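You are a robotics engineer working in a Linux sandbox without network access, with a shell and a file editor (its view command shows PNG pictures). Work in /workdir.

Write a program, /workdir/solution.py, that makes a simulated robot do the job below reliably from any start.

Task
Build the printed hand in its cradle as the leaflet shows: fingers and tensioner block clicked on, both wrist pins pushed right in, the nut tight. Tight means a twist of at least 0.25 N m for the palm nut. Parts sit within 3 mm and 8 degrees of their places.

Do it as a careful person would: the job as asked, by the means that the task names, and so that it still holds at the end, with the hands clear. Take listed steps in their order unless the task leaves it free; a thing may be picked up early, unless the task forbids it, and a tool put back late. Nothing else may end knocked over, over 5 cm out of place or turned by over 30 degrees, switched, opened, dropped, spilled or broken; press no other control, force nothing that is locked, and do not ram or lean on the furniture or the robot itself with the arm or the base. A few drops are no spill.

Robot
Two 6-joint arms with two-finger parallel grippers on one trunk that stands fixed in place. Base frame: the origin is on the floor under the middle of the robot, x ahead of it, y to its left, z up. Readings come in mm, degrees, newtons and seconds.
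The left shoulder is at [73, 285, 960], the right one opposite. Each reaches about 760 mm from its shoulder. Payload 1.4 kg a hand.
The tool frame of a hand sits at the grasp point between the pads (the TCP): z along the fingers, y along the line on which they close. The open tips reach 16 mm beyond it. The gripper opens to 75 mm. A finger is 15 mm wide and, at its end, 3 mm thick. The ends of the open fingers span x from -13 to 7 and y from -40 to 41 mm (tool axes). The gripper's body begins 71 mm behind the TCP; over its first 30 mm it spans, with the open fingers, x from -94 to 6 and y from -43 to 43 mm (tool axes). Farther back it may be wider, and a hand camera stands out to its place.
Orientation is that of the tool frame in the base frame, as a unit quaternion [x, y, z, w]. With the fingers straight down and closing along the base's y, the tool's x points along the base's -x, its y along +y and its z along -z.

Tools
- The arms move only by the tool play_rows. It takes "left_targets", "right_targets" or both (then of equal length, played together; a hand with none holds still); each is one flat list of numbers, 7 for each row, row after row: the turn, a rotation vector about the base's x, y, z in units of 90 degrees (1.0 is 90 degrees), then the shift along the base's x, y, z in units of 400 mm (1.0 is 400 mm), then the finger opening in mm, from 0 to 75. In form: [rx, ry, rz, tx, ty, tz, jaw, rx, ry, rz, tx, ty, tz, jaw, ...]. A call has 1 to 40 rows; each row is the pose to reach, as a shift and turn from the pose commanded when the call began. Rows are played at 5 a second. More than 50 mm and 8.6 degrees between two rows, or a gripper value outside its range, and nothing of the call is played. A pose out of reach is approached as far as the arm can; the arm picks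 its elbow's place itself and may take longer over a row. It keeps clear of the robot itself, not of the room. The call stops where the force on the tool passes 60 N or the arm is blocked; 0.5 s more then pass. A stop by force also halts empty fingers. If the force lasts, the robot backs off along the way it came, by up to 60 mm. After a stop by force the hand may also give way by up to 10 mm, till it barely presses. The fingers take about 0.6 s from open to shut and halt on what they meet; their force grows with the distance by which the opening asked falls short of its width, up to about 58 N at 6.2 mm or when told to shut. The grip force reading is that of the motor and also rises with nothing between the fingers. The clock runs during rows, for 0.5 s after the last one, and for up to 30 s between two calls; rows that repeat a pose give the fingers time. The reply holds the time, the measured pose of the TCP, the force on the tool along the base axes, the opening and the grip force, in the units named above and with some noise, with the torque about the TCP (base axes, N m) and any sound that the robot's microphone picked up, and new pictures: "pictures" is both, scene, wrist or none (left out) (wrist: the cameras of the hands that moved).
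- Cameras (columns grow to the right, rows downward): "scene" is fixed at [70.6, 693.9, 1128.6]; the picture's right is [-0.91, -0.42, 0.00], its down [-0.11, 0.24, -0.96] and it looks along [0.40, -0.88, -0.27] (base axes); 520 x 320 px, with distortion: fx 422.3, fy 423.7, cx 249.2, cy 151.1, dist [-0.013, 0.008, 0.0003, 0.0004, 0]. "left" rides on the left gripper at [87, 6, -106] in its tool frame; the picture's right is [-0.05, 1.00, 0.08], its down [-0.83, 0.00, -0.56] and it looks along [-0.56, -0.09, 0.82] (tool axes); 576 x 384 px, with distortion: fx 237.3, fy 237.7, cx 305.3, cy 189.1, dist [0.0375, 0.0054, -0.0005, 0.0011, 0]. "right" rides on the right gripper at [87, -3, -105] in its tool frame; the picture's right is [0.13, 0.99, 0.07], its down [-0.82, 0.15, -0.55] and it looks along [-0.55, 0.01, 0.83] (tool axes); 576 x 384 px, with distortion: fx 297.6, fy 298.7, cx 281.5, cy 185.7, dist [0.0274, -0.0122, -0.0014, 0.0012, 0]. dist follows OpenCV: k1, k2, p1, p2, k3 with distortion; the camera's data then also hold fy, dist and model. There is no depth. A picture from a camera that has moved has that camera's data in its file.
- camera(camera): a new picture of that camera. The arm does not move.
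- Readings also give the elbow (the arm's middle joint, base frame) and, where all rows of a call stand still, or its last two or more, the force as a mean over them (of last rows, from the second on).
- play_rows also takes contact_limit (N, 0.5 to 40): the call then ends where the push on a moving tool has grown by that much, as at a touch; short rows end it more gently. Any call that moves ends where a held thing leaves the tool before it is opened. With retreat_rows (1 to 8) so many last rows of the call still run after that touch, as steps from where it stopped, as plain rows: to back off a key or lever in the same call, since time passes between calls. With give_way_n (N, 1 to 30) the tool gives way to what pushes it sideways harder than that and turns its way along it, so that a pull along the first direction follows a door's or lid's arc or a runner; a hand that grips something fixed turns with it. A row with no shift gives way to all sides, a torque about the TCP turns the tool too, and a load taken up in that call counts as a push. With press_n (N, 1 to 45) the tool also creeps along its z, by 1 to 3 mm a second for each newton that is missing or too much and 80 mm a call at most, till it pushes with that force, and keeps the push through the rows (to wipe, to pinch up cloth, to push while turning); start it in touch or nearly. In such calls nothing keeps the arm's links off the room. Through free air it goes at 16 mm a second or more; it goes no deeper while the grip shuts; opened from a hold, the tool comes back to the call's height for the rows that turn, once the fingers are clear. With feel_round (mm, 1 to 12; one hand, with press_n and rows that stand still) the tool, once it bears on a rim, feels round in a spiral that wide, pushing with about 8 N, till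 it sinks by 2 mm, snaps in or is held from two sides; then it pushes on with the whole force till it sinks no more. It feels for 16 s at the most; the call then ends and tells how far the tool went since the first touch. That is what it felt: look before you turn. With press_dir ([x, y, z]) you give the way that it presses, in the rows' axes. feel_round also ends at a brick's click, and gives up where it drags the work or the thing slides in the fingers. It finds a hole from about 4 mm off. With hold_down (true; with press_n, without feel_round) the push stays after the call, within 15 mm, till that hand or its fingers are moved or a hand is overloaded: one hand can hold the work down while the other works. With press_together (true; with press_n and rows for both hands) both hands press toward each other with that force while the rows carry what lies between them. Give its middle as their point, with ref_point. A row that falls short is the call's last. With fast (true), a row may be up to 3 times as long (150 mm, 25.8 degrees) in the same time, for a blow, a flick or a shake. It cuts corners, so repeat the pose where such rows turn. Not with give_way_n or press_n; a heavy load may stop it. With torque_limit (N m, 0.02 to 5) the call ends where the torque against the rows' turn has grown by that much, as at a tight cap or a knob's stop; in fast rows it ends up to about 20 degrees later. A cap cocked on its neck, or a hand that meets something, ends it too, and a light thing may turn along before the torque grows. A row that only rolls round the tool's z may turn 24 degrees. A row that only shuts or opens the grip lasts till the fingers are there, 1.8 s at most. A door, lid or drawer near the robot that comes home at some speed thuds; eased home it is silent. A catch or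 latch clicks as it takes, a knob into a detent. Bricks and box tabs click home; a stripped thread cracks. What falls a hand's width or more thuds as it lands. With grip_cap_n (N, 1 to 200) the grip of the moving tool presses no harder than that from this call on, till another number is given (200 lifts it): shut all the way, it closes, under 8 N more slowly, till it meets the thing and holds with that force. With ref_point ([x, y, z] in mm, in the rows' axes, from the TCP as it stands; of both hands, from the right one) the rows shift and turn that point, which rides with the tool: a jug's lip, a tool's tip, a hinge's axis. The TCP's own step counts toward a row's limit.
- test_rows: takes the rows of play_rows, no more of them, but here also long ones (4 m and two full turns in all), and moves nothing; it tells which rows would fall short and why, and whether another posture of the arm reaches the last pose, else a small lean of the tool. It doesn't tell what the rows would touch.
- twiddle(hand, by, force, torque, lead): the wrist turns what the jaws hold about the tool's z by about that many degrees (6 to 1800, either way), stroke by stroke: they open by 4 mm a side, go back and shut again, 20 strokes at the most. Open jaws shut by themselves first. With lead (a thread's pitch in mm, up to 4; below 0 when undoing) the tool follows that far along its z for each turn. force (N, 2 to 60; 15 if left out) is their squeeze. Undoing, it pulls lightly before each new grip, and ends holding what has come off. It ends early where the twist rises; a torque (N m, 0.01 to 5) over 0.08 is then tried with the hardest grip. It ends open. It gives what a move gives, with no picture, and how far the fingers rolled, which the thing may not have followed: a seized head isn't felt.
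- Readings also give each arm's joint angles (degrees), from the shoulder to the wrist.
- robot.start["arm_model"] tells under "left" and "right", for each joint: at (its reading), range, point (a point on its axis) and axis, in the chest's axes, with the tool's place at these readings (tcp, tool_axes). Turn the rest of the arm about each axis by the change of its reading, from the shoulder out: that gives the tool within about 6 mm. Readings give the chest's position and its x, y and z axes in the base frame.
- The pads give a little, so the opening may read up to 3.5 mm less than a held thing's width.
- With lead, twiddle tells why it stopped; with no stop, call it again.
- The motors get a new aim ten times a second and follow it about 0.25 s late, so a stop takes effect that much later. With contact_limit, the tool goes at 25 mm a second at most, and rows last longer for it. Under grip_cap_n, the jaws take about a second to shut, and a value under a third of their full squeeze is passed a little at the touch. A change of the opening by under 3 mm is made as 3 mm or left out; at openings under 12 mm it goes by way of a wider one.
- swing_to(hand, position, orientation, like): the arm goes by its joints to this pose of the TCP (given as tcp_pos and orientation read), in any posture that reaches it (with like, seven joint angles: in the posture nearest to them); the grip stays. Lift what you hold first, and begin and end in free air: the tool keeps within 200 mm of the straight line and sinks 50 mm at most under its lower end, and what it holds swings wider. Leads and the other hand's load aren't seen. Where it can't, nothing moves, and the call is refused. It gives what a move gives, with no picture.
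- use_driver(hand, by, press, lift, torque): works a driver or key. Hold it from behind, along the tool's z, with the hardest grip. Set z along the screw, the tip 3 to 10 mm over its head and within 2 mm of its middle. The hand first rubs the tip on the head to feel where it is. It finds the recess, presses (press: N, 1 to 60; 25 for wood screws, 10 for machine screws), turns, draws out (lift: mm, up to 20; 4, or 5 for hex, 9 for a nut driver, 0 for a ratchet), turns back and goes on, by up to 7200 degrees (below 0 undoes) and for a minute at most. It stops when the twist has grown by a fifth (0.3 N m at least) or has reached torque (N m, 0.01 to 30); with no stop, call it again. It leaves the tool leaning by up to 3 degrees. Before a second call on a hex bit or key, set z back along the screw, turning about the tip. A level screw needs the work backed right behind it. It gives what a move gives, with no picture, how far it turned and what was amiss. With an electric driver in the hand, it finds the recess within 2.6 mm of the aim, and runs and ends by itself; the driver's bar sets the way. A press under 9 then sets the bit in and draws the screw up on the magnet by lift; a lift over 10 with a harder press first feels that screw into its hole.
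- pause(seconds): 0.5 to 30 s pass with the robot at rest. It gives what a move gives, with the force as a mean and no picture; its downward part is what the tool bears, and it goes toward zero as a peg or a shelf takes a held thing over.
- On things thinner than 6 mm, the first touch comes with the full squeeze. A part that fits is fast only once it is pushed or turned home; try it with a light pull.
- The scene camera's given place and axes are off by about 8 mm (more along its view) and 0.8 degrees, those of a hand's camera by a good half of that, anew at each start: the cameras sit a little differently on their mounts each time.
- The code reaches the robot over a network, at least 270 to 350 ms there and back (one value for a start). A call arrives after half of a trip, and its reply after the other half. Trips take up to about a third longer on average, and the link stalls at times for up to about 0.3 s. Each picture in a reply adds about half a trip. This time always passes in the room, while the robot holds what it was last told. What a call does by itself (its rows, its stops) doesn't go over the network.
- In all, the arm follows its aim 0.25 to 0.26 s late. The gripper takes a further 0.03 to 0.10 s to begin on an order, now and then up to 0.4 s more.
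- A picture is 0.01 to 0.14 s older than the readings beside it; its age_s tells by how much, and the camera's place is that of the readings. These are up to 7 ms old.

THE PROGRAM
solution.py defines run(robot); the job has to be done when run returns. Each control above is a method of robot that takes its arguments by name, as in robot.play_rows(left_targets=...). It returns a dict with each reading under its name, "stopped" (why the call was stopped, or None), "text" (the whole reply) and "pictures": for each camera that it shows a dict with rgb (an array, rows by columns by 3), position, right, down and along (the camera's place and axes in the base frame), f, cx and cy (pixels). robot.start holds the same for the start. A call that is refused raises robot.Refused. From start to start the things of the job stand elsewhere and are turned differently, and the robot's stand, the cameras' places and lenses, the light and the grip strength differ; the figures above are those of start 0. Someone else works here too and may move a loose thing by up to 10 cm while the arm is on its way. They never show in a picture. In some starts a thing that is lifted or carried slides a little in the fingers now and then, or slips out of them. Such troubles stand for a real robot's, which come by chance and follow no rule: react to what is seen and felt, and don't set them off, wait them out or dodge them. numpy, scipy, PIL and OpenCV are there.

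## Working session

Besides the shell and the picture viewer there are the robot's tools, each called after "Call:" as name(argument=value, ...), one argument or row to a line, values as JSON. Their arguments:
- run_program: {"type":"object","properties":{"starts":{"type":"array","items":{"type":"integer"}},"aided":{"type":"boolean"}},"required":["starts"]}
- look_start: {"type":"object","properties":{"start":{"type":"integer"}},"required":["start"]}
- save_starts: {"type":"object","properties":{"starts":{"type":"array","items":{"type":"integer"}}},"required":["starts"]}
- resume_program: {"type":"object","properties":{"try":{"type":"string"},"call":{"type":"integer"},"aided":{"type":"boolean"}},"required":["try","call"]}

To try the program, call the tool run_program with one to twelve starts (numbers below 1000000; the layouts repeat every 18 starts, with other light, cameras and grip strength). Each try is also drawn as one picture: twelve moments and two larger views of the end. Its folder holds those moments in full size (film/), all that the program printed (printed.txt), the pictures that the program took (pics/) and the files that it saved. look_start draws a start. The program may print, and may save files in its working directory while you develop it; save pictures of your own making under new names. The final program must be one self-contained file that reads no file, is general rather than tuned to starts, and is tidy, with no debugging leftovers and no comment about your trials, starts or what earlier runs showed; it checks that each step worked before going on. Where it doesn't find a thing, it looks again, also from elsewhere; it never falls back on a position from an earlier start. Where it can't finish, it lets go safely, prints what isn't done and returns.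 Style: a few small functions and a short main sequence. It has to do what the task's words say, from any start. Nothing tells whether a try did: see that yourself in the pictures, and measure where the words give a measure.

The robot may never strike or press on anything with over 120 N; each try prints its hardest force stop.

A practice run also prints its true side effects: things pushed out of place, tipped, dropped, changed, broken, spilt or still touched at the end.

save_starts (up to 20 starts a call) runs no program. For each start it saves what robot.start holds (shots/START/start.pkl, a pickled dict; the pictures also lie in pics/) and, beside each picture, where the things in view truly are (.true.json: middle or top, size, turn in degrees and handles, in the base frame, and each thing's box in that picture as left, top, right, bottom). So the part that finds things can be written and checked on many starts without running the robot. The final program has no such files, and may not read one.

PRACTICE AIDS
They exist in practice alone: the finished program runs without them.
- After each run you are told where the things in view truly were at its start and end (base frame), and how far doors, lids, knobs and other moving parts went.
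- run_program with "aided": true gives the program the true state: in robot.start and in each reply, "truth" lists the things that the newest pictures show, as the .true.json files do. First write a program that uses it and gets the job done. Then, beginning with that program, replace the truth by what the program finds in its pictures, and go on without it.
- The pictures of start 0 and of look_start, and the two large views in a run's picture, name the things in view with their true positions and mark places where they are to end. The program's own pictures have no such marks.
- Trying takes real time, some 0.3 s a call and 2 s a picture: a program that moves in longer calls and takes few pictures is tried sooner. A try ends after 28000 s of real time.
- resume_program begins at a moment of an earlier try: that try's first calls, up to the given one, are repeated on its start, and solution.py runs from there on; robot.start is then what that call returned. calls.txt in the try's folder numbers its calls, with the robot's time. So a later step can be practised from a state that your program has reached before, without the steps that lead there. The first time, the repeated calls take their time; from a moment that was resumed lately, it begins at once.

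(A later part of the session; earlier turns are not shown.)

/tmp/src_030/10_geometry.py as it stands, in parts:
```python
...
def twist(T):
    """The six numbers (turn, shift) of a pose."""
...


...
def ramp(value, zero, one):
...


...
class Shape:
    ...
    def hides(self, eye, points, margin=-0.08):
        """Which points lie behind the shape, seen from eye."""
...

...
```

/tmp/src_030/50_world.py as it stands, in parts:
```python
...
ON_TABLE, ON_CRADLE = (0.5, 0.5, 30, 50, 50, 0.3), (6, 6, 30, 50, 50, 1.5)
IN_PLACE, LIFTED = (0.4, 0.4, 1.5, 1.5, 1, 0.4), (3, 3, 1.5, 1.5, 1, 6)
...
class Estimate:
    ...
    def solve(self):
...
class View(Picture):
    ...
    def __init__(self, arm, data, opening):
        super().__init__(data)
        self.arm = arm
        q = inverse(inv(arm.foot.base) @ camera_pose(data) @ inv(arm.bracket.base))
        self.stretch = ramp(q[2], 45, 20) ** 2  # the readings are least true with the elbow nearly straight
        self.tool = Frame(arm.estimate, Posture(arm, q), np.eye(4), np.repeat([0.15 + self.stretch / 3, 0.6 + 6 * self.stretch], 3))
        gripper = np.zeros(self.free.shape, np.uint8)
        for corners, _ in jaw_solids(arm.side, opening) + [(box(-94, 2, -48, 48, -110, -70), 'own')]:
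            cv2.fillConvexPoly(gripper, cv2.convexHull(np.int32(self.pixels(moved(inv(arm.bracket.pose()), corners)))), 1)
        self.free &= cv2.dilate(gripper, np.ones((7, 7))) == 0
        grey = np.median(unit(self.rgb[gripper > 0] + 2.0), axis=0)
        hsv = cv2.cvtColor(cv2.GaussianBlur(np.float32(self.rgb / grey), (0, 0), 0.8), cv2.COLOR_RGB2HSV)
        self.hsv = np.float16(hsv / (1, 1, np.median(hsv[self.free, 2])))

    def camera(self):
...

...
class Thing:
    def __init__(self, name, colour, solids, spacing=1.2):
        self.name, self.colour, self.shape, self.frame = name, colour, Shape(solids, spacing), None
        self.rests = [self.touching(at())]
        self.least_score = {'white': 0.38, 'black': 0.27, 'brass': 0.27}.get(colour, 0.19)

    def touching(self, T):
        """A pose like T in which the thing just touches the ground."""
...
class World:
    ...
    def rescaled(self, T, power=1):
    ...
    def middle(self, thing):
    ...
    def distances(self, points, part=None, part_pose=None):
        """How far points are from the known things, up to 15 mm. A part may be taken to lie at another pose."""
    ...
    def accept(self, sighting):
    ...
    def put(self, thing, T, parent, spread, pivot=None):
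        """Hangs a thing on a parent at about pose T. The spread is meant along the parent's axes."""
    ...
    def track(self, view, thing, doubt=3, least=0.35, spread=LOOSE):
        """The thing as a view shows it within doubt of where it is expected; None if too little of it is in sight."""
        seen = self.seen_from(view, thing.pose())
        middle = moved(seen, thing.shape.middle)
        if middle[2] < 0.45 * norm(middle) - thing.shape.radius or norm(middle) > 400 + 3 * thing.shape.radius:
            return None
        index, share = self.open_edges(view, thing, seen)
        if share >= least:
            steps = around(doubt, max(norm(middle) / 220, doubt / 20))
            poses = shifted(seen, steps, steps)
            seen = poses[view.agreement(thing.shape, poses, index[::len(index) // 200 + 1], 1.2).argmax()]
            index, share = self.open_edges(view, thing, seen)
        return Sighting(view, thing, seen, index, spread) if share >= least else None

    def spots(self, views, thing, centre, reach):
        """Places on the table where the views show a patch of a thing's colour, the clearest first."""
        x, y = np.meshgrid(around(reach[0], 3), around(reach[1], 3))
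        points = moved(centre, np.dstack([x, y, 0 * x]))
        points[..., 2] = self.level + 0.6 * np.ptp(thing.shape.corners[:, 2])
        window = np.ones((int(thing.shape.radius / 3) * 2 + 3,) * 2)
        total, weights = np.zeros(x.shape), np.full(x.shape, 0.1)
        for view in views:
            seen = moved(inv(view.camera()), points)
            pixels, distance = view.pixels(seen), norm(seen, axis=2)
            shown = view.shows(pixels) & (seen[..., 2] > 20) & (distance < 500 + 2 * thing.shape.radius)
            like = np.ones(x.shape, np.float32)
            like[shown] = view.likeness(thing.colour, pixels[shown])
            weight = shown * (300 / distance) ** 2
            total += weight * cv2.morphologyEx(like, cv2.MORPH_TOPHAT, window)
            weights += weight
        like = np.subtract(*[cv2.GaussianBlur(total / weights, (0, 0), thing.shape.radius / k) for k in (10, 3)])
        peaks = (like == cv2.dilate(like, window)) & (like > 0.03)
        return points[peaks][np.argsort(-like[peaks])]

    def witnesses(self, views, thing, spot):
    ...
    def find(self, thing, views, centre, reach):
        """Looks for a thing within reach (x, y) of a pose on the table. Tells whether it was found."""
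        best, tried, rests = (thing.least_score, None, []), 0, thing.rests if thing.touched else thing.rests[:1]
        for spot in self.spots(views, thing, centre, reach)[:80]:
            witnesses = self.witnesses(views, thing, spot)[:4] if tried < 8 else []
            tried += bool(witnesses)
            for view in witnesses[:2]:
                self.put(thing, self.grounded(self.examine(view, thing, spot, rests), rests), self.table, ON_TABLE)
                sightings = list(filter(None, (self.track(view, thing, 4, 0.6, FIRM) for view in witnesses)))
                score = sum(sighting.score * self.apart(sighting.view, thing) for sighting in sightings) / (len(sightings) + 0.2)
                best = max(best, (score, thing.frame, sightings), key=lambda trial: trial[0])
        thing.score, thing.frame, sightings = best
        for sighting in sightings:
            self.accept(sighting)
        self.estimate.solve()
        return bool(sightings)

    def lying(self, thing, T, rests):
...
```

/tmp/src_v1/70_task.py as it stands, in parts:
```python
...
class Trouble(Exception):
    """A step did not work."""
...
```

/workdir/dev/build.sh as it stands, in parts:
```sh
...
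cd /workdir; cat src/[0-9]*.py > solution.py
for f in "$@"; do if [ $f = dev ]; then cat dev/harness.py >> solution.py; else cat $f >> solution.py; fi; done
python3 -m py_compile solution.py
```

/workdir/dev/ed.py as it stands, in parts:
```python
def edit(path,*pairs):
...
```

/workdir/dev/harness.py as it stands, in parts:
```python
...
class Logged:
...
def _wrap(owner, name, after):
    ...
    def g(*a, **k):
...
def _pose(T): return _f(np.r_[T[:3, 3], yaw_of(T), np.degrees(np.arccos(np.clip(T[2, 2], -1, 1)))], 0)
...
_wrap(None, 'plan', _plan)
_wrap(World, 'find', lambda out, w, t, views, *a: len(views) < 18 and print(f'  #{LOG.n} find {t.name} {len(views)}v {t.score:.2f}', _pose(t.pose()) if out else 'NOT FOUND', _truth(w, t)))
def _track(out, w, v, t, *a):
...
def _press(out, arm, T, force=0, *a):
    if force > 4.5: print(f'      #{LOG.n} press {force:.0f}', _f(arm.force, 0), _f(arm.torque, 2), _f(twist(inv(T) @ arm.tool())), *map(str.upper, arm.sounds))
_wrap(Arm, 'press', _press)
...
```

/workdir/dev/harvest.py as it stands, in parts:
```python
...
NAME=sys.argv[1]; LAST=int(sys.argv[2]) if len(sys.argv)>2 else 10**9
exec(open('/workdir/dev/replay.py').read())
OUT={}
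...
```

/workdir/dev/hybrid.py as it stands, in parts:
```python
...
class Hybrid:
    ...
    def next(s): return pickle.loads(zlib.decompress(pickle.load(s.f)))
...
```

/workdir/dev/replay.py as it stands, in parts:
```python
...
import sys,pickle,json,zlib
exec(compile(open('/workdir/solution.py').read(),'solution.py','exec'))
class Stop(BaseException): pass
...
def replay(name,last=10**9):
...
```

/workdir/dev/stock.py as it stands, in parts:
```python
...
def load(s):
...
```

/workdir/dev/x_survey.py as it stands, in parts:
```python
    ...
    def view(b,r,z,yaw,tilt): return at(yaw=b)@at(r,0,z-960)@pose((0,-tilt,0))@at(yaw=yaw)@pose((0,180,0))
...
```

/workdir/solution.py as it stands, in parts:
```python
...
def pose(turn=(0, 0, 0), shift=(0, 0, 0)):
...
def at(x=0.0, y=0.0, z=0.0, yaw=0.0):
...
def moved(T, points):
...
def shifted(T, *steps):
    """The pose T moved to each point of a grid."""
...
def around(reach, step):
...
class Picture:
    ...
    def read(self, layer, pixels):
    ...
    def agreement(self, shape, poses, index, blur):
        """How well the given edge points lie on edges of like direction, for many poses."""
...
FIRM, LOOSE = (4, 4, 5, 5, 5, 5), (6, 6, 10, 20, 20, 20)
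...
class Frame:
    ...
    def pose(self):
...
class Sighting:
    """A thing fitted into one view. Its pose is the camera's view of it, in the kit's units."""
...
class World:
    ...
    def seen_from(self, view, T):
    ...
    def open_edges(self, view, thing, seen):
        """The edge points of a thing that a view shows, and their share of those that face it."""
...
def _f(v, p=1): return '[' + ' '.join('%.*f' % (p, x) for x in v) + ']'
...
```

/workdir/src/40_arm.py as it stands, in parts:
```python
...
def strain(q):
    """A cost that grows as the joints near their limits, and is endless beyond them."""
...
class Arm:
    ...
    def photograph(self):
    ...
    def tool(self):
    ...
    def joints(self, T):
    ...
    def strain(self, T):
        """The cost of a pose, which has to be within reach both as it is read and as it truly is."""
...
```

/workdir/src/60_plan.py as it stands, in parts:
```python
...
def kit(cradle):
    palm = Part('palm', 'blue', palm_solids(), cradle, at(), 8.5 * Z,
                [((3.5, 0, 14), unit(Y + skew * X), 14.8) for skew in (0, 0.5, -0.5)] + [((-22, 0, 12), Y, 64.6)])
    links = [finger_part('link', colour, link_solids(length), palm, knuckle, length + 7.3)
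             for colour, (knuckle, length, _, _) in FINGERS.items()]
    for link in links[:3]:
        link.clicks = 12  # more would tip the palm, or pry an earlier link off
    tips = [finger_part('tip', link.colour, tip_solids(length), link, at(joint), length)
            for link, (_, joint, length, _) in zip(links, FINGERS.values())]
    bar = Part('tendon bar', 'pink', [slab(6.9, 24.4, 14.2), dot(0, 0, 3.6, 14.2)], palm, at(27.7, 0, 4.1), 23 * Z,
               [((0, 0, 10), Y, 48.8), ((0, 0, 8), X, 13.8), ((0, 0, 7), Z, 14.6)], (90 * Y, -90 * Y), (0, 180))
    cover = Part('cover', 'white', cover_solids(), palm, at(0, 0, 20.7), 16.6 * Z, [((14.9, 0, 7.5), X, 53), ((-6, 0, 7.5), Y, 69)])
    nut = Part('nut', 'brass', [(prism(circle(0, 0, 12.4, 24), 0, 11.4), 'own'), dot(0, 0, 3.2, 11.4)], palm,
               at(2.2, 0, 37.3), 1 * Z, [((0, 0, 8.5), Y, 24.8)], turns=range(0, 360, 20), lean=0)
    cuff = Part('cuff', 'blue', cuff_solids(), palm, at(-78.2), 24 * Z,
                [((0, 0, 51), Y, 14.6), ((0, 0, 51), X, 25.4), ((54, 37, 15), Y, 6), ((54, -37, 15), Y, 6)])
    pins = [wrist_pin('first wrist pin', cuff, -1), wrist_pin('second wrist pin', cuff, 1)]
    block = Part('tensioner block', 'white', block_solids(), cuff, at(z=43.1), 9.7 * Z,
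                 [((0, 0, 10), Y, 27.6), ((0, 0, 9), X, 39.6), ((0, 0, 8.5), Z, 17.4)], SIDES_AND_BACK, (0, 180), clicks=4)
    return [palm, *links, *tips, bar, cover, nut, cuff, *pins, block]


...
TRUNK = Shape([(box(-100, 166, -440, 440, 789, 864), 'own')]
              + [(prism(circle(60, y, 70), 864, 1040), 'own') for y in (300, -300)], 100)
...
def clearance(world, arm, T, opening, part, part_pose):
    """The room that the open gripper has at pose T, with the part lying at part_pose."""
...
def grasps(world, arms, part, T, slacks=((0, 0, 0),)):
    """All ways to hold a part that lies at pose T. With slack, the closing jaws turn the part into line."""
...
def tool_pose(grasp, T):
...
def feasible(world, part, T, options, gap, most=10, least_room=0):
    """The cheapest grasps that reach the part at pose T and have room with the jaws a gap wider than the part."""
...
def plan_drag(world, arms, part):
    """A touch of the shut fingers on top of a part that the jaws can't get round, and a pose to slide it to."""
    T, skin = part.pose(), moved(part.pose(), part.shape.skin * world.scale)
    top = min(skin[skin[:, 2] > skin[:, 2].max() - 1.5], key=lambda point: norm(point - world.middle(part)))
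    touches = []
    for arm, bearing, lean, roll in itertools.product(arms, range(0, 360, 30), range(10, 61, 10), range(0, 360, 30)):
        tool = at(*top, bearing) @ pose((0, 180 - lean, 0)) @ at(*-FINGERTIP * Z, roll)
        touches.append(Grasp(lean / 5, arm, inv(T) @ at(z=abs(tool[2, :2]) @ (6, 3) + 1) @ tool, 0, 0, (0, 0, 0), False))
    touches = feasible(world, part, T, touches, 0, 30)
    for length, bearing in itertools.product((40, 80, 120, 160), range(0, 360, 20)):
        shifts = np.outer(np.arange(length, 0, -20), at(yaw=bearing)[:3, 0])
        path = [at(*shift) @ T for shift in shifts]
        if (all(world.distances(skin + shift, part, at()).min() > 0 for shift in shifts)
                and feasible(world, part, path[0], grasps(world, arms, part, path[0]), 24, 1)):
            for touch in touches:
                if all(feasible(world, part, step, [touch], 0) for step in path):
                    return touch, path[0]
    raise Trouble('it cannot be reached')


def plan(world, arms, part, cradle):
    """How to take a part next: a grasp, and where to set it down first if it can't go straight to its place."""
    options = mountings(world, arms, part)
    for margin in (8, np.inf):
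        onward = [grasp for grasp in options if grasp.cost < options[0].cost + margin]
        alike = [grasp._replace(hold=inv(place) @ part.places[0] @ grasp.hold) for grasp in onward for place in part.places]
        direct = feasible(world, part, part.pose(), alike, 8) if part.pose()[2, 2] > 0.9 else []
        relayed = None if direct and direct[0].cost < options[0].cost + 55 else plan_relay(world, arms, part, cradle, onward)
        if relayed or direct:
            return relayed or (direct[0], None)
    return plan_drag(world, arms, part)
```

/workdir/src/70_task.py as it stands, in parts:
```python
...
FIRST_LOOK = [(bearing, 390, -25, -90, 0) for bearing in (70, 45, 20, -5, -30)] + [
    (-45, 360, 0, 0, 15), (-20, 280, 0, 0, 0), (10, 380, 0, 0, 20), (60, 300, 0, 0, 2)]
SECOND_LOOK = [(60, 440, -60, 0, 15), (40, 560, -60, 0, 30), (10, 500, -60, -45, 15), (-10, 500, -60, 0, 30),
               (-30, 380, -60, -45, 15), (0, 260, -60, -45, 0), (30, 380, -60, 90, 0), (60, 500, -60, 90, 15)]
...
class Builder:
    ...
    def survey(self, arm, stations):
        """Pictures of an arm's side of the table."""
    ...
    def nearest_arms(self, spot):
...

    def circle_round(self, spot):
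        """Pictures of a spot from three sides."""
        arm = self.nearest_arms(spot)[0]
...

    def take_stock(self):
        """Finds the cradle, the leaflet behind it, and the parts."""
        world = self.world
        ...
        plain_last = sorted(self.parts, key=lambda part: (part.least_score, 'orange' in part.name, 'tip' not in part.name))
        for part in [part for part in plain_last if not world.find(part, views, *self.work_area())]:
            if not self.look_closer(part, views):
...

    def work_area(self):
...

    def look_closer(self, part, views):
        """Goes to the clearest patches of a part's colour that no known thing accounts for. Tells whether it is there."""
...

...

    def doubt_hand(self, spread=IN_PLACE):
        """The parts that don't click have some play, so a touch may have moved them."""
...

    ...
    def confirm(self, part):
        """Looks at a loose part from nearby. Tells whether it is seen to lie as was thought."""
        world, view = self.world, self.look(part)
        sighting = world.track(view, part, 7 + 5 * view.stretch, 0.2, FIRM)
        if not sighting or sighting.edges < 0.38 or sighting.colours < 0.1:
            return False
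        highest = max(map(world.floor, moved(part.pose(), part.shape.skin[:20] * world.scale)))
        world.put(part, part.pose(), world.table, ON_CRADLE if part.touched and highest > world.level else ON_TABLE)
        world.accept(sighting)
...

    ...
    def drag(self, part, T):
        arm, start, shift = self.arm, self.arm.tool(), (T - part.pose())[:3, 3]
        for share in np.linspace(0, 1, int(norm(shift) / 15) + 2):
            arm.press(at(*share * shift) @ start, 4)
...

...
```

```bash
cd /workdir && cat > /tmp/r48b.py <<'E'
import sys
exec(open('/workdir/dev/replay.py').read().replace('/workdir/solution.py','/tmp/sol_030.py'))
OUT=sys.stdout; D=[]
_tr=World.track
def again(w,s,spread=FIRM): return Sighting(s.view,s.thing,s.pose,w.open_edges(s.view,s.thing,s.pose)[0],spread)
def deep(w,view,thing,doubt):
    seen=w.seen_from(view,thing.pose()); middle=moved(seen,thing.shape.middle); index,_=w.open_edges(view,thing,seen)
    steps=around(doubt,max(norm(middle)/220,doubt/20)); poses=shifted(seen,steps,steps,around(doubt*1.5,doubt*.75))
    seen=poses[view.agreement(thing.shape,poses,index[::len(index)//200+1],1.2).argmax()]
    return Sighting(view,thing,seen,w.open_edges(view,thing,seen)[0],FIRM)
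def tr(w,view,thing,*a):
    s=_tr(w,view,thing,*a)
    if s and thing.name in('cradle','palm') and LOG.n>60 and len(a)==3 and s.edges<.55:
        try:
            t0=time.process_time(); b=again(w,s); t1=time.process_time(); c=again(w,b); t2=time.process_time(); d=deep(w,view,thing,a[0]); t3=time.process_time()
            e=_tr(w,view,thing,a[0]+6,a[1],FIRM) or s; f=again(w,e)
            al=[s,b,c,d,again(w,d),e,f]; best=max(al,key=lambda x:x.edges)
            print(LOG.n,thing.name,'d=%.0f'%norm(s.pose[:3,3]),_f([x.edges for x in al],2),_f([norm((inv(x.pose)@at(z=130)-inv(best.pose)@at(z=130))[:3,3]) for x in al]),'%.2f %.2f'%(t1-t0,t3-t2),file=OUT)
        except Exception as ex: print(ex,file=OUT)
    return s
World.track=tr
import io; sys.stdout=io.StringIO()
b=replay(sys.argv[1],int(sys.argv[2]))
E
timeout 560 python3 /tmp/r48b.py 030_start48 640 > /tmp/o48.txt 2>&1 &
timeout 560 python3 /tmp/r48b.py 030_start39 520 > /tmp/o39.txt 2>&1; wait; cat /tmp/o48.txt | head -70; wc -l /tmp/o39.txt; awk 'NR%3==0' /tmp/o39.txt | head -30
```

```text
132 cradle d=170 [0.48 0.69 0.70 0.69 0.70 0.48 0.69] [5.7 0.2 0.0 0.1 0.0 5.7 0.2] 0.02 0.03
132 palm d=175 [0.36 0.39 0.38 0.68 0.68 0.36 0.39] [10.5 8.9 8.4 0.0 0.0 10.5 8.9] 0.03 0.04
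136 cradle d=137 [0.42 0.45 0.63 0.65 0.65 0.42 0.45] [7.2 5.1 1.3 0.1 0.0 7.2 5.1] 0.02 0.02
136 palm d=140 [0.33 0.34 0.34 0.70 0.70 0.33 0.34] [9.3 8.3 7.0 0.0 0.0 9.3 8.3] 0.03 0.04
142 cradle d=130 [0.42 0.46 0.64 0.64 0.65 0.42 0.46] [6.3 3.8 0.3 0.0 0.0 6.3 3.8] 0.01 0.02
142 palm d=130 [0.29 0.30 0.30 0.70 0.71 0.29 0.30] [6.3 5.5 5.3 0.0 0.0 6.3 5.5] 0.03 0.04
144 cradle d=132 [0.43 0.48 0.63 0.63 0.63 0.43 0.48] [6.5 3.7 0.4 0.0 0.0 6.5 3.7] 0.02 0.02
144 palm d=131 [0.34 0.36 0.38 0.71 0.71 0.34 0.36] [6.8 5.4 3.7 0.0 0.0 6.8 5.4] 0.03 0.04
146 cradle d=135 [0.42 0.48 0.64 0.64 0.65 0.42 0.48] [5.7 3.2 0.1 0.0 0.0 5.7 3.2] 0.02 0.02
146 palm d=134 [0.36 0.48 0.69 0.70 0.70 0.36 0.48] [6.0 2.9 0.0 0.0 0.0 6.0 2.9] 0.03 0.04
153 cradle d=128 [0.44 0.60 0.65 0.65 0.65 0.44 0.60] [4.7 1.8 0.1 0.0 0.0 4.7 1.8] 0.01 0.02
153 palm d=128 [0.39 0.46 0.61 0.70 0.70 0.39 0.46] [5.1 2.4 0.8 0.0 0.0 5.1 2.4] 0.03 0.04
155 cradle d=129 [0.55 0.65 0.66 0.66 0.66 0.55 0.65] [2.6 0.1 0.1 0.0 0.1 2.6 0.1] 0.01 0.02
155 palm d=129 [0.43 0.69 0.70 0.70 0.70 0.43 0.69] [3.9 0.3 0.0 0.0 0.0 3.9 0.3] 0.03 0.04
158 palm d=132 [0.49 0.70 0.71 0.72 0.71 0.49 0.70] [3.0 0.0 0.0 0.0 0.0 3.0 0.0] 0.03 0.04
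170 palm d=125 [0.47 0.69 0.71 0.71 0.71 0.47 0.69] [3.6 0.1 0.0 0.0 0.0 3.6 0.1] 0.03 0.04
172 palm d=132 [0.52 0.69 0.70 0.70 0.70 0.52 0.69] [2.4 0.0 0.0 0.0 0.0 2.4 0.0] 0.03 0.04
173 palm d=132 [0.50 0.69 0.70 0.70 0.70 0.50 0.69] [3.0 0.0 0.0 0.0 0.0 3.0 0.0] 0.02 0.04
187 cradle d=112 [0.54 0.56 0.57 0.57 0.58 0.54 0.56] [1.5 0.4 0.0 0.0 0.0 1.5 0.4] 0.01 0.02
187 palm d=112 [0.41 0.44 0.65 0.60 0.71 0.41 0.44] [3.4 2.8 0.9 1.1 0.0 3.4 2.8] 0.03 0.04
189 palm d=128 [0.44 0.64 0.70 0.71 0.71 0.44 0.64] [4.6 1.0 0.0 0.0 0.0 4.6 1.0] 0.02 0.04
192 palm d=128 [0.55 0.69 0.69 0.70 0.70 0.55 0.69] [1.8 0.0 0.0 0.0 0.0 1.8 0.0] 0.03 0.04
206 palm d=113 [0.42 0.44 0.69 0.67 0.72 0.42 0.44] [3.3 2.4 0.1 0.6 0.0 3.3 2.4] 0.03 0.04
219 palm d=112 [0.46 0.69 0.71 0.70 0.71 0.46 0.69] [2.7 0.0 0.0 0.0 0.0 2.7 0.0] 0.03 0.04
348 palm d=101 [0.39 0.41 0.41 0.67 0.67 0.39 0.41] [2.5 2.0 1.8 0.0 0.0 2.5 1.9] 0.03 0.04
372 palm d=455 [0.53 0.53 0.53 0.53 0.53 0.53 0.53] [0.0 0.7 0.9 0.0 0.7 0.0 0.7] 0.03 0.04
380 palm d=422 [0.52 0.54 0.55 0.53 0.54 0.52 0.54] [5.7 2.2 0.0 0.1 0.7 5.7 2.2] 0.02 0.03
397 palm d=100 [0.50 0.65 0.65 0.65 0.65 0.49 0.65] [1.1 0.0 0.0 0.0 0.0 1.3 0.0] 0.03 0.04
498 cradle d=556 [0.54 0.54 0.54 0.54 0.54 0.54 0.54] [0.0 2.9 3.2 2.1 3.0 0.0 2.9] 0.01 0.02
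503 palm d=556 [0.50 0.46 0.52 0.48 0.49 0.50 0.46] [5.5 5.5 0.0 11.4 11.3 5.5 5.5] 0.01 0.02
517 cradle d=80 [0.40 0.38 0.38 0.55 0.56 0.41 0.38] [5.0 5.1 5.1 0.0 0.0 5.0 5.1] 0.01 0.03
517 palm d=82 [0.38 0.37 0.37 0.63 0.63 0.38 0.37] [2.7 2.7 2.7 0.1 0.0 2.8 2.9] 0.02 0.04
523 cradle d=145 [0.53 0.58 0.66 0.66 0.66 0.53 0.58] [5.5 2.5 0.1 0.7 0.0 5.5 2.5] 0.01 0.02
534 palm d=400 [0.55 0.53 0.55 0.54 0.54 0.55 0.53] [5.3 3.0 0.0 3.9 2.7 5.3 3.0] 0.01 0.03
555 cradle d=140 [0.28 0.30 0.27 0.58 0.57 0.29 0.32] [8.7 7.3 6.4 0.0 0.2 9.4 7.7] 0.01 0.04
561 cradle d=108 [0.36 0.35 0.35 0.57 0.56 0.36 0.35] [7.7 7.6 7.1 0.0 0.2 7.6 7.6] 0.02 0.03
561 palm d=109 [0.23 0.23 0.22 0.57 0.57 0.29 0.30] [9.9 10.4 10.2 0.1 0.0 8.6 6.7] 0.02 0.05
569 cradle d=92 [0.29 0.29 0.29 0.53 0.51 0.29 0.29] [8.8 9.0 9.1 0.0 0.2 9.1 9.1] 0.01 0.04
569 palm d=95 [0.21 0.28 0.27 0.58 0.55 0.16 0.16] [6.7 4.5 4.4 0.0 0.1 11.7 11.7] 0.02 0.05
571 cradle d=103 [0.32 0.32 0.32 0.54 0.55 0.32 0.30] [7.5 7.2 6.9 0.1 0.0 7.2 6.7] 0.01 0.05
571 palm d=104 [0.22 0.24 0.25 0.56 0.54 0.22 0.23] [9.8 8.5 7.7 0.0 0.5 9.6 8.7] 0.02 0.06
575 cradle d=101 [0.34 0.34 0.34 0.56 0.57 0.33 0.34] [7.8 7.6 7.6 0.4 0.0 8.0 7.7] 0.01 0.03
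575 palm d=106 [0.22 0.25 0.33 0.54 0.55 0.21 0.21] [8.7 7.7 4.7 0.1 0.0 9.5 9.0] 0.02 0.04
586 cradle d=81 [0.27 0.27 0.27 0.52 0.53 0.27 0.27] [8.5 8.6 8.6 0.9 0.0 8.7 8.6] 0.01 0.04
586 palm d=84 [0.17 0.20 0.24 0.53 0.56 0.17 0.16] [8.5 7.1 5.9 0.7 0.0 9.1 9.9] 0.02 0.05
591 cradle d=137 [0.34 0.36 0.47 0.56 0.57 0.34 0.36] [10.1 9.4 6.5 1.5 0.0 10.0 9.4] 0.01 0.03
608 cradle d=138 [0.46 0.63 0.64 0.64 0.64 0.47 0.63] [5.1 2.1 0.1 0.0 0.3 4.9 2.0] 0.01 0.03
611 cradle d=100 [0.54 0.60 0.60 0.59 0.60 0.44 0.55] [2.5 0.1 0.0 0.1 0.0 5.1 2.3] 0.01 0.03
611 palm d=105 [0.44 0.40 0.39 0.61 0.59 0.45 0.40] [2.3 2.5 2.5 0.0 0.1 2.4 2.5] 0.02 0.04
624 cradle d=79 [0.35 0.36 0.36 0.58 0.60 0.33 0.36] [3.9 3.6 3.5 0.5 0.0 3.9 3.7] 0.01 0.04
624 palm d=80 [0.28 0.28 0.28 0.56 0.57 0.29 0.32] [7.0 6.9 6.8 0.4 0.0 7.3 6.4] 0.02 0.05
0 /tmp/o39.txt
```

```bash
cd /workdir
cat > /tmp/e1.py <<'E'
exec(open('dev/ed.py').read())
edit('src/50_world.py',
("""        self.stretch = ramp(q[2], 45, 20) ** 2""","""        self.stretch = ramp(q[2], 55, 20) ** 2"""),
("""        self.rests = [self.touching(at())]
        self.least_score = {'white': 0.38, 'black': 0.27, 'brass': 0.27}.get(colour, 0.19)
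""","""        self.rests, self.large = [self.touching(at())], self.shape.radius > 60
        self.least_score = {'white': 0.38, 'black': 0.3, 'brass': 0.27}.get(colour, 0.19)
        self.blanks = []  # the spots where a close look did not find it
"""),
("""            poses = shifted(seen, steps, steps)
            seen = poses[view.agreement(thing.shape""","""            poses = shifted(seen, steps, steps, around(1.5 * doubt * thing.large, 3))
            seen = poses[view.agreement(thing.shape"""),
("""        return points[peaks][np.argsort(-like[peaks])]
""","""        return [spot for spot in points[peaks][np.argsort(-like[peaks])] if all(norm(spot - blank) > 25 for blank in thing.blanks)]
"""),
("""of a pose on the table. Tells whether it was found.""","""of a pose on the table. Returns how clearly it was seen, if at all."""),
("""        thing.score, thing.frame, sightings = best
""","""        score, thing.frame, sightings = best
"""),
("""        return bool(sightings)
""","""        return score if sightings else 0
"""))
edit('src/70_task.py',
(("    def circle_round(self, spot):","    def take_stock(self):"),
'''    def circle_round(self, part, spot, reach):
        """Looks at a spot from three sides. Tells whether a part lies within reach of it."""
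        arm = self.nearest_arms(spot)[0]
        x, y, _ = (spot - arm.foot.base[:3, 3]) * np.sign(arm.foot.base[:3, 3])
        bearing, distance = np.degrees(np.arctan2(y, x)), np.clip(np.hypot(x, y), 240, 520)
        views = self.survey(arm, [(bearing, distance, -60, roll, (distance - 220) / 10) for roll in (-70, 0, 70)])
        if not self.world.find(part, views, at(*spot), (reach, reach)):
            part.blanks.append(spot)
        return bool(part.frame)

'''),
("""if not world.find(part, views, *self.work_area())]:""","""if not self.pick_out(part, views)]:"""),
(("    def look_closer(self, part, views):","    def doubt_hand("),
'''    def pick_out(self, part, views):
        """Tells whether pictures from afar show a part beyond doubt. Many things look like a black one."""
        return self.world.find(part, views, *self.work_area()) > 0.39 * (part.colour == 'black')

    def look_closer(self, part, views):
        """Goes to a doubtful find, then to patches of a part's colour that no known thing accounts for. Tells whether it is there."""
        world = self.world
        spots = [spot for spot in world.spots(views, part, *self.work_area())[:20] if world.distances(spot[None]) > 10][:2]
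        return any(self.circle_round(part, spot, 80) for spot in ([world.middle(part)] if part.frame else []) + spots)

    def search(self, part, spot, rounds):
        """Looks for a part all over the table, beginning on the side of the given spot."""
        surveys = (self.survey(arm, stations) for arm in self.nearest_arms(spot) for stations in rounds)
        return any(self.pick_out(part, views) or self.look_closer(part, views) for views in surveys)

    def locate(self, part, spot):
        """Looks for a part round a spot, first in the latest picture, and failing that everywhere."""
        reach, part.blanks = 130 + part.shape.radius, []
        if not (self.world.find(part, [self.arm.view], at(*spot), (reach, reach)) or self.circle_round(part, spot, reach)
                or self.search(part, spot, [SECOND_LOOK, FIRST_LOOK])):
            raise Trouble('it was not found')

    def look(self, skip=None):
        """Takes a picture and learns from the things in it that lie where they were, first from the large ones."""
        world, view = self.world, self.arm.photograph()
        things = [thing for thing in [self.cradle, *self.parts] if thing.frame and thing is not skip]
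        for large, least in ((True, 0.1), (False, 0.4)):
            for thing in things:
                sighting = thing.large == large and world.track(view, thing, 4 + 8 * view.stretch, least, FIRM)
                if sighting and sighting.edges > 0.3:
                    world.accept(sighting)
            world.estimate.solve()
        return view

'''),
("""        \"\"\"Looks at a loose part from nearby. Tells whether it is seen to lie as was thought.\"\"\"
        world, view = self.world, self.look(part)
        sighting = world.track(view, part, 7 + 5 * view.stretch, 0.2, FIRM)
        if not sighting or sighting.edges < 0.38 or sighting.colours < 0.1:
            return False
        highest = max(map(world.floor, moved(part.pose(), part.shape.skin[:20] * world.scale)))
""","""        \"\"\"Looks at a loose part from nearby. Tells whether it lies as was thought, for all that the trunk lets be seen.\"\"\"
        world, view = self.world, self.look(part)
        skin = moved(part.pose(), part.shape.skin[:20] * world.scale)
        sighting = world.track(view, part, 7 + 5 * view.stretch, 0.2, FIRM)
        if not sighting or sighting.edges < 0.38 or sighting.colours < 0.06:
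            return TRUNK.hides(view.camera()[:3, 3], skin).mean() > 0.3
        highest = max(map(world.floor, skin))
"""),
("""        arm, start, shift = self.arm, self.arm.tool(), (T - part.pose())[:3, 3]
""","""        arm, start, shift = self.arm, at(z=-3) @ self.arm.tool(), (T - part.pose())[:3, 3]
"""))
edit('src/60_plan.py',
("""[((14.9, 0, 7.5), X, 53), ((-6, 0, 7.5), Y, 69)])""","""[((14.9, 0, 7.5), X, 53)])"""),
("""[((0, 0, 51), Y, 14.6), ((0, 0, 51), X, 25.4),""","""[((0, 0, 52), Y, 14.6), ((0, 0, 52), X, 25.4),"""),
(("""    touches = feasible(world, part, T, touches, 0, 30)""","def plan(world"),
'''    touches, options = feasible(world, part, T, touches, 0, 30), []
    for length, bearing in itertools.product((40, 80, 120, 160), range(0, 360, 20)):
        shifts = np.outer(np.arange(length, 0, -20), at(yaw=bearing)[:3, 0])
        path = [at(*shift) @ T for shift in shifts]
        if all(world.distances(skin + shift, part, at()).min() > 0 for shift in shifts):
            options += [(grasp.cost + length / 8, path)
                        for grasp in feasible(world, part, path[0], grasps(world, arms, part, path[0]), 22, 1)[:1]]
    return next(((touch, path[0]) for _, path in sorted(options, key=cost_of) for touch in touches
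                 if all(feasible(world, part, step, [touch], 0) for step in path)), None)


'''),
("""        if relayed or direct:
            return relayed or (direct[0], None)
    return plan_drag(world, arms, part)
""","""        if relayed:
            break
        if direct:
            return direct[0], None
    if not relayed or any(relayed[0].slack) and relayed[0].cost > 80:
        relayed = plan_drag(world, arms, part) or relayed
    if not relayed:
        raise Trouble('it cannot be reached')
    return relayed
"""))
edit('dev/harness.py',
("""_wrap(World, 'find', lambda out, w, t, views, *a: len(views) < 18 and""","""_wrap(World, 'find', lambda out, w, t, views, *a: setattr(t, 'score', out) or len(views) < 18 and"""),
("""_f(twist(inv(T) @ arm.tool()))""","""_f(twist(inv(np.reshape(T, (-1, 4, 4))[0]) @ arm.tool()))"""))
E
cat dev/ed.py; python3 /tmp/e1.py && dev/build.sh dev && diff <(cat /tmp/src_030/[0-9]*.py) <(cat src/[0-9]*.py) | grep -c '^[<>]'; sed -n '/def circle_round/,/def doubt_hand/p' src/70_task.py | grep -n "def "; sed -n '/^def plan_drag/,$p' src/60_plan.py; cat dev/t_all.py; cat /tmp/only.py
```

```text
def edit(path,*pairs):
    path='/workdir/'+path; s=open(path).read()
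    for old,new in pairs:
        if isinstance(old,tuple):
            a=s.index(old[0]); b=s.index(old[1],a) if old[1] else len(s); s=s[:a]+new+s[b:]
        else:
            assert s.count(old)==1,(path,old,s.count(old)); s=s.replace(old,new)
    open(path,'w').write(s)
145
1:    def circle_round(self, part, spot, reach):
11:    def take_stock(self):
29:    def work_area(self):
32:    def pick_out(self, part, views):
36:    def look_closer(self, part, views):
42:    def search(self, part, spot, rounds):
47:    def locate(self, part, spot):
54:    def look(self, skip=None):
66:    def doubt_hand(self, spread=IN_PLACE):
def plan_drag(world, arms, part):
    """A touch of the shut fingers on top of a part that the jaws can't get round, and a pose to slide it to."""
    T, skin = part.pose(), moved(part.pose(), part.shape.skin * world.scale)
    top = min(skin[skin[:, 2] > skin[:, 2].max() - 1.5], key=lambda point: norm(point - world.middle(part)))
    touches = []
    for arm, bearing, lean, roll in itertools.product(arms, range(0, 360, 30), range(10, 61, 10), range(0, 360, 30)):
        tool = at(*top, bearing) @ pose((0, 180 - lean, 0)) @ at(*-FINGERTIP * Z, roll)
        touches.append(Grasp(lean / 5, arm, inv(T) @ at(z=abs(tool[2, :2]) @ (6, 3) + 1) @ tool, 0, 0, (0, 0, 0), False))
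    touches, options = feasible(world, part, T, touches, 0, 30), []
    for length, bearing in itertools.product((40, 80, 120, 160), range(0, 360, 20)):
        shifts = np.outer(np.arange(length, 0, -20), at(yaw=bearing)[:3, 0])
        path = [at(*shift) @ T for shift in shifts]
        if all(world.distances(skin + shift, part, at()).min() > 0 for shift in shifts):
            options += [(grasp.cost + length / 8, path)
                        for grasp in feasible(world, part, path[0], grasps(world, arms, part, path[0]), 22, 1)[:1]]
    return next(((touch, path[0]) for _, path in sorted(options, key=cost_of) for touch in touches
                 if all(feasible(world, part, step, [touch], 0) for step in path)), None)


def plan(world, arms, part, cradle):
    """How to take a part next: a grasp, and where to set it down first if it can't go straight to its place."""
    options = mountings(world, arms, part)
    for margin in (8, np.inf):
        onward = [grasp for grasp in options if grasp.cost < options[0].cost + margin]
        alike = [grasp._replace(hold=inv(place) @ part.places[0] @ grasp.hold) for grasp in onward for place in part.places]
        direct = feasible(world, part, part.pose(), alike, 8) if part.pose()[2, 2] > 0.9 else []
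        relayed = None if direct and direct[0].cost < options[0].cost + 55 else plan_relay(world, arms, part, cradle, onward)
        if relayed:
            break
        if direct:
            return direct[0], None
    if not relayed or any(relayed[0].slack) and relayed[0].cost > 80:
        relayed = plan_drag(world, arms, part) or relayed
    if not relayed:
        raise Trouble('it cannot be reached')
    return relayed


exec(open('dev/stock.py').read())
import io; OUT=sys.stdout; sys.stdout=io.StringIO()
for s in map(int,sys.argv[1:]):
    b,w=load(s); out=[]
    for p in b.parts:
        seq=''
        try:
            for k in range(4):
                if not p.frame: seq='?'; g=mountings(w,b.arms,p)[0]; break
                g,relay=plan(w,b.arms,p,b.cradle); seq+='%s%.0f'%(g.arm.side[0],g.cost)+'DRAG'*(not g.width)
                if relay is None: break
                w.put(p,relay,w.table,ON_TABLE)
        except Trouble as t: seq+='FAIL'
        w.put(p,p.base.pose()@w.rescaled(p.places[0]),p.base,IN_PLACE)
        if p.clicks:
            arm,T,o,*a=plan_bridge(w,b.arms,p,p.pose(),b.parts[0],77)
            seq+='/%s%.0f,%.0f'%(arm.side[0].upper(),arm.strain(T),np.degrees(np.arccos(-T[2,2])))
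        if p.name=='cuff':
            arm,T=plan_overview(b.arms,b.parts[0]); seq+='/O%s%.0f,%.0f,%.0f'%(arm.side[0].upper(),arm.strain(T),np.degrees(np.arccos(-T[2,2])),T[0,0])
        if p.name=='nut': seq+='/%d'%(7*len(plan_stroke(g.arm,p.pose()@at(z=7))))
        out.append(seq)
    print(s,*out,flush=True,file=OUT)
ONLY=('palm','cuff','wrist','block')
```

```bash
cd /workdir && (timeout 570 python3 dev/t_all.py 30 18 19 20 21 22 > /tmp/ta1.txt 2>&1 & timeout 570 python3 dev/t_all.py 23 24 25 26 29 32 > /tmp/ta2.txt 2>&1; wait); cat /tmp/ta1.txt /tmp/ta2.txt | cut -c1-330
```

```text
30 l3r8r4 r4/R0,33 r0r4/R0,40 r4/R0,33 r0r4/L1,39 r3/R0,21 r6/R0,33 r0r7/R0,33 r0r9/R1,39 r9/L0,45 r4/L1,21 r2r2 l53r5 l6r3/238 l0r5/OR0,12,-1 l1r2 l0r12 r6/R0,9
18 r3 r8r2/R0,9 r3/R0,9 r0r2/R0,9 r4/R0,9 r0r2/R0,9 r9/R0,9 r5/R0,21 r12/R0,21 l0r3/R0,15 r21r2/R0,9 r3 r5 r16r2/245 l8r3/OR0,0,-1 r8 r4 r2/R0,9
19 l3r4 ?/R0,15 r2r2/R0,17 r8/R0,17 r2/R0,15 r10/R0,9 r2/R0,15 r4r2/R0,15 l2r2/R0,15 r0r2/R0,9 r2/R0,9 r5r3 r5 r1/238 r6/OR0,0,-1 r14 r23r2 r4/R0,9
20 r7 r6r2/R0,15 r3/R0,17 r2/R0,16 l0r2/R0,15 r3/R0,9 r0r2/R0,15 l0r2/R0,15 r2/R0,15 r2/R0,15 r6DRAGr5/R0,9 r4 r5 r1/238 r2/OR0,0,-1 r2 r2 r2/R0,9
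21 r6 r3/R0,15 r2/R0,17 r2/R0,16 r3/R0,15 r2/R0,9 r2/R0,15 r2/R0,15 r0r2/R0,15 r2/R0,9 r9r2/R0,9 r9DRAGr6r3 r5 r1/245 l10r2/OR0,0,-1 r2 r5 ?/R0,9
22 r2 r4r2/R0,9 r2/R0,9 r0r2/R0,16 r2/R0,9 r0r2/R0,9 r2/R0,9 r1r2/R0,9 r3/R0,9 r3/R0,9 r2/R0,9 r14 r5 r1/238 r9/OR0,0,-1 r2 r10r2 r3/R0,9
23 r5 r0r1/R0,15 r1/R0,11 r2/R0,16 r6/R0,15 r14r1/R0,9 l0r1/R0,9 r0r1/R0,9 r1/R0,9 r2/R0,9 r5r1/R0,9 r3 r5 r1/238 l14r2/OR0,0,-1 l0r2 r3 r2/R0,9
24 l3r4 r4/R0,28 r10r4/R0,27 ?/R0,27 r6r4/R1,34 r0r2/R0,15 r10r5/R0,33 r5/R0,45 r6/R0,33 r0r5/R1,45 ?/R0,15 ? r7 l0r1/238 l29r3/OR0,6,-1 r10r2 r6r2 r2/R0,9
25 l10 l4/L0,9 l9l3/L1,15 l3/L1,15 l3/L0,9 l18/L0,9 l9l3/L1,9 r12l3/L0,21 r0l3/L0,21 l7l3/L0,15 l0l2/L0,9 l3 l5 r0l1/238 l13l4/OL0,0,-1 l4 l6l2 l4/L0,9
26 r4r2 r14/R0,15 r4/R0,17 r13r2/R0,16 r0r2/R0,15 r0r2/R0,9 r0r2/R0,15 r5/R0,15 l6r2/R0,9 l0r2/R0,9 r3r2/R0,9 r3 r5 r1/245 r8r2/OR0,0,-1 r2 r3r2 r2/R0,9
29 l3 l5/L0,33 r0l5/L1,33 r0l5/L1,33 l0l4/L0,34 r0l3/L0,15 l9/L0,45 r0l13/L1,45 r0l13/L0,45 r6l8/L0,39 l31l3/L0,15 r0l2 l10 l2/238 l12l2/OL0,12,-1 r9l7 r59l2 l10/L0,9
32 ? r0l1/L0,9 r0l1/L1,15 r0l1/L0,22 r9l1/L0,9 l1/L0,9 r1l1/L0,9 l2/L1,15 l0l2/L0,15 l2/L0,9 l6l1/L0,9 ? l5 l1/238 l2/OL0,0,-1 l5 l2 l9/L0,9
```

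```bash
cd /workdir && cat > /tmp/t1.py <<'E'
exec(open('dev/stock.py').read())
for s,i in ((30,12),(29,16)):
    b,w=load(s); 
    for p in b.parts[:i]: w.put(p,p.base.pose()@w.rescaled(p.places[0]),p.base,IN_PLACE)
    p=b.parts[i]; g,r=plan(w,b.arms,p,b.cradle); T=tool_pose(g,p.pose())
    print(g.opening,g.arm.strain(T),clearance(w,g.arm,T,g.opening,p,p.pose()),g.arm.joints(T))
    t0=time.time(); d=plan_drag(w,b.arms,p); print(time.time()-t0)
    if d:
        T=tool_pose(d[0],p.pose()); print(d[0].cost,_pose(d[1]),d[0].arm.joints(T),T[:3,2]); w.put(p,d[1],w.table,ON_TABLE); plan(w,b.arms,p,b.cradle)
E
python3 /tmp/t1.py
```

```text
#0 t=2 PLAN cover at [666 142 744 122 1] left cost 53 w 50 lean 36 (0, 0, -20) relay [356 56 744 15 0]
65.30206700649046 8.215313858501762 -1.3084928268788023 [-18.5  68.9  36.2  45.4 -26.1 -63.8]
1.4004971981048584
10.977465958609667 [629 156 744 122 1] [ -6.8  61.5  56.2  30.   11.8 -98.6] [ 0.4 -0.3 -0.9]
#0 t=3 PLAN cover at [629 156 744 122 1] left cost 6 w 50 lean 30  relay [356 56 744 15 0]
#0 t=4 PLAN second wrist pin at [591 39 744 165 0] right cost 59 w 26 lean 48  relay [428 -2 744 45 0]
38.348103433262 2.772196227681468 2.6723252904781396 [ 26.6  70.3  40.8  29.5 -34.  -36.9]
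2.722473621368408
6.646199827928356 [478 -2 744 165 0] [-34.7  66.5  46.7  44.1 -16.   89.1] [ 0.5  0.  -0.9]
#0 t=8 PLAN second wrist pin at [478 -2 744 165 0] left cost 6 w 26 lean -12  relay [452 359 744 150 0]
```

```bash
cd /workdir && sed -i 's/relayed\[0\].cost > 80/relayed[0].cost > 50/' src/60_plan.py && dev/build.sh dev && cat > /tmp/smoke.py <<'E'
import sys
exec(open('/workdir/dev/replay.py').read())
b=replay(sys.argv[1],int(sys.argv[2]))
E
(timeout 400 python3 /tmp/smoke.py 030_start44 125 > /tmp/s1.txt 2>&1 & timeout 400 python3 /tmp/smoke.py 030_start39 60 > /tmp/s2.txt 2>&1; wait); cut -c1-200 /tmp/s1.txt | tail -32; cut -c1-200 /tmp/s2.txt | tail -12
```

```text
  #61 confirm True e=0.66 c=0.87 lat 1.3 ray -0.1 rot 0.2 | true [-1.0 -0.4 -1.0] 30 0
  #64 confirm True e=0.68 c=0.89 lat 0.1 ray -0.7 rot 0.5 | true [-1.1 -0.1 -1.0] 30 0
palm: the hand was held up
  #68 confirm False e=0.13 c=0.37 lat 6.9 ray -6.7 rot 2.2 | true [-3.1 -2.1 48.0] 29 0
  #68 find palm 1v 0.00 NOT FOUND 
  #81 find palm 3v 0.25 [390 -279 755 2 0] | true [0.3 -1.7 0.4] -88 0
#81 t=51 PLAN palm at [390 -279 755 2 0] right cost 3 w 14 lean 6  
  #86 confirm True e=0.61 c=0.71 lat 1.4 ray -1.7 rot 0.2 | true [-0.7 -0.6 -0.6] -87 0
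palm: the hand was held up
  #89 confirm True e=0.81 c=0.95 lat 0.7 ray 0.2 rot 0.6 | true [-0.2 -0.2 -0.1] -87 0
  #89 FAST palm True real=51
#89 t=51 PLAN green link at [237 -289 737 -107 0] right cost 13 w 15 lean 18  
  #92 confirm False e=0.01 c=0.01 lat 8.4 ray 0.8 rot 0.7 | true [-26.9 77.2 -1.1] -177 0
  #92 find green link 1v 0.53 [211 -211 737 -99 0] | true [-3.2 -0.3 -1.3] -177 0
#92 t=52 PLAN green link at [211 -211 737 -99 0] right cost 10 w 49 lean -6  relay [353 -95 737 -15 0]
  #95 confirm True e=0.56 c=0.82 lat 0.6 ray -0.2 rot 0.7 | true [-2.7 -0.5 -1.1] -177 0
  #98 confirm True e=0.01 c=0.00 lat 5.1 ray 0.5 rot 1.1 | true [-2.6 -0.4 -1.0] -177 0
green link: the hand was held up
  #101 confirm True e=0.55 c=0.84 lat 0.2 ray -0.4 rot 0.9 | true [-2.7 -0.3 -1.0] -177 0
  #101 find green link 1v 0.42 [210 -211 737 -98 0] | true [-2.7 -0.3 -1.0] -177 0
#101 t=54 PLAN green link at [210 -211 737 -98 0] right cost 11 w 49 lean -6  relay [353 -95 737 -15 0]
  #103 confirm True e=0.60 c=0.52 lat 0.8 ray 0.1 rot 2.9 | true [-3.3 -0.7 -0.9] -177 0
green link: the hand was held up
  #105 confirm True e=0.56 c=0.81 lat 0.3 ray -0.7 rot 0.8 | true [-3.1 -0.7 -1.0] -177 0
  #105 find green link 1v 0.42 [211 -211 737 -98 0] | true [-3.1 -0.7 -1.0] -177 0
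#105 t=55 PLAN green link at [211 -211 737 -98 0] right cost 11 w 49 lean -6  relay [353 -95 737 -15 0]
  #107 confirm True e=0.54 c=0.80 lat 0.4 ray -0.1 rot 1.0 | true [-2.7 -0.5 -1.0] -177 0
  #110 confirm True e=0.01 c=0.00 lat 10.6 ray 0.5 rot 0.7 | true [-2.6 -0.5 -0.9] -177 0
  #115 hold w=48.8 e=0.57 c=0.72 lat 1.0 ray -0.2 rot 1.4 [-0.2 -1.1 0.4 1.6 0.2 0.3] | true [-3.1 -0.3 -0.2] -176 0
  #118 hold w=48.8 e=0.67 c=0.91 lat 0.1 ray -0.6 rot 0.2 [-0.3 -1.1 0.5 1.6 0.1 0.3] | true [-0.1 -2.6 0.2] -93 1
#122 t=56 PLAN green link at [353 -95 736 -15 0] right cost 2 w 15 lean 12  
  #125 confirm True e=0.56 c=0.62 lat 1.4 ray -1.0 rot 0.7 | true [-0.5 -1.6 -0.9] -93 0
  #47 find yellow tip 3v 0.43 [159 -760 733 8 0] | true [0.5 1.4 -0.3] -79 0
  #58 find first wrist pin 3v 0.00 NOT FOUND 
```

```bash
cd /workdir && rm -rf /tmp/src_039 && cp -r src /tmp/src_039 && cp solution.py /tmp/sol_039.py; df -h /workdir | tail -1; du -sh runs
```

```text
/dev/vda        252G   17G   65G  21% /
15G	runs
```

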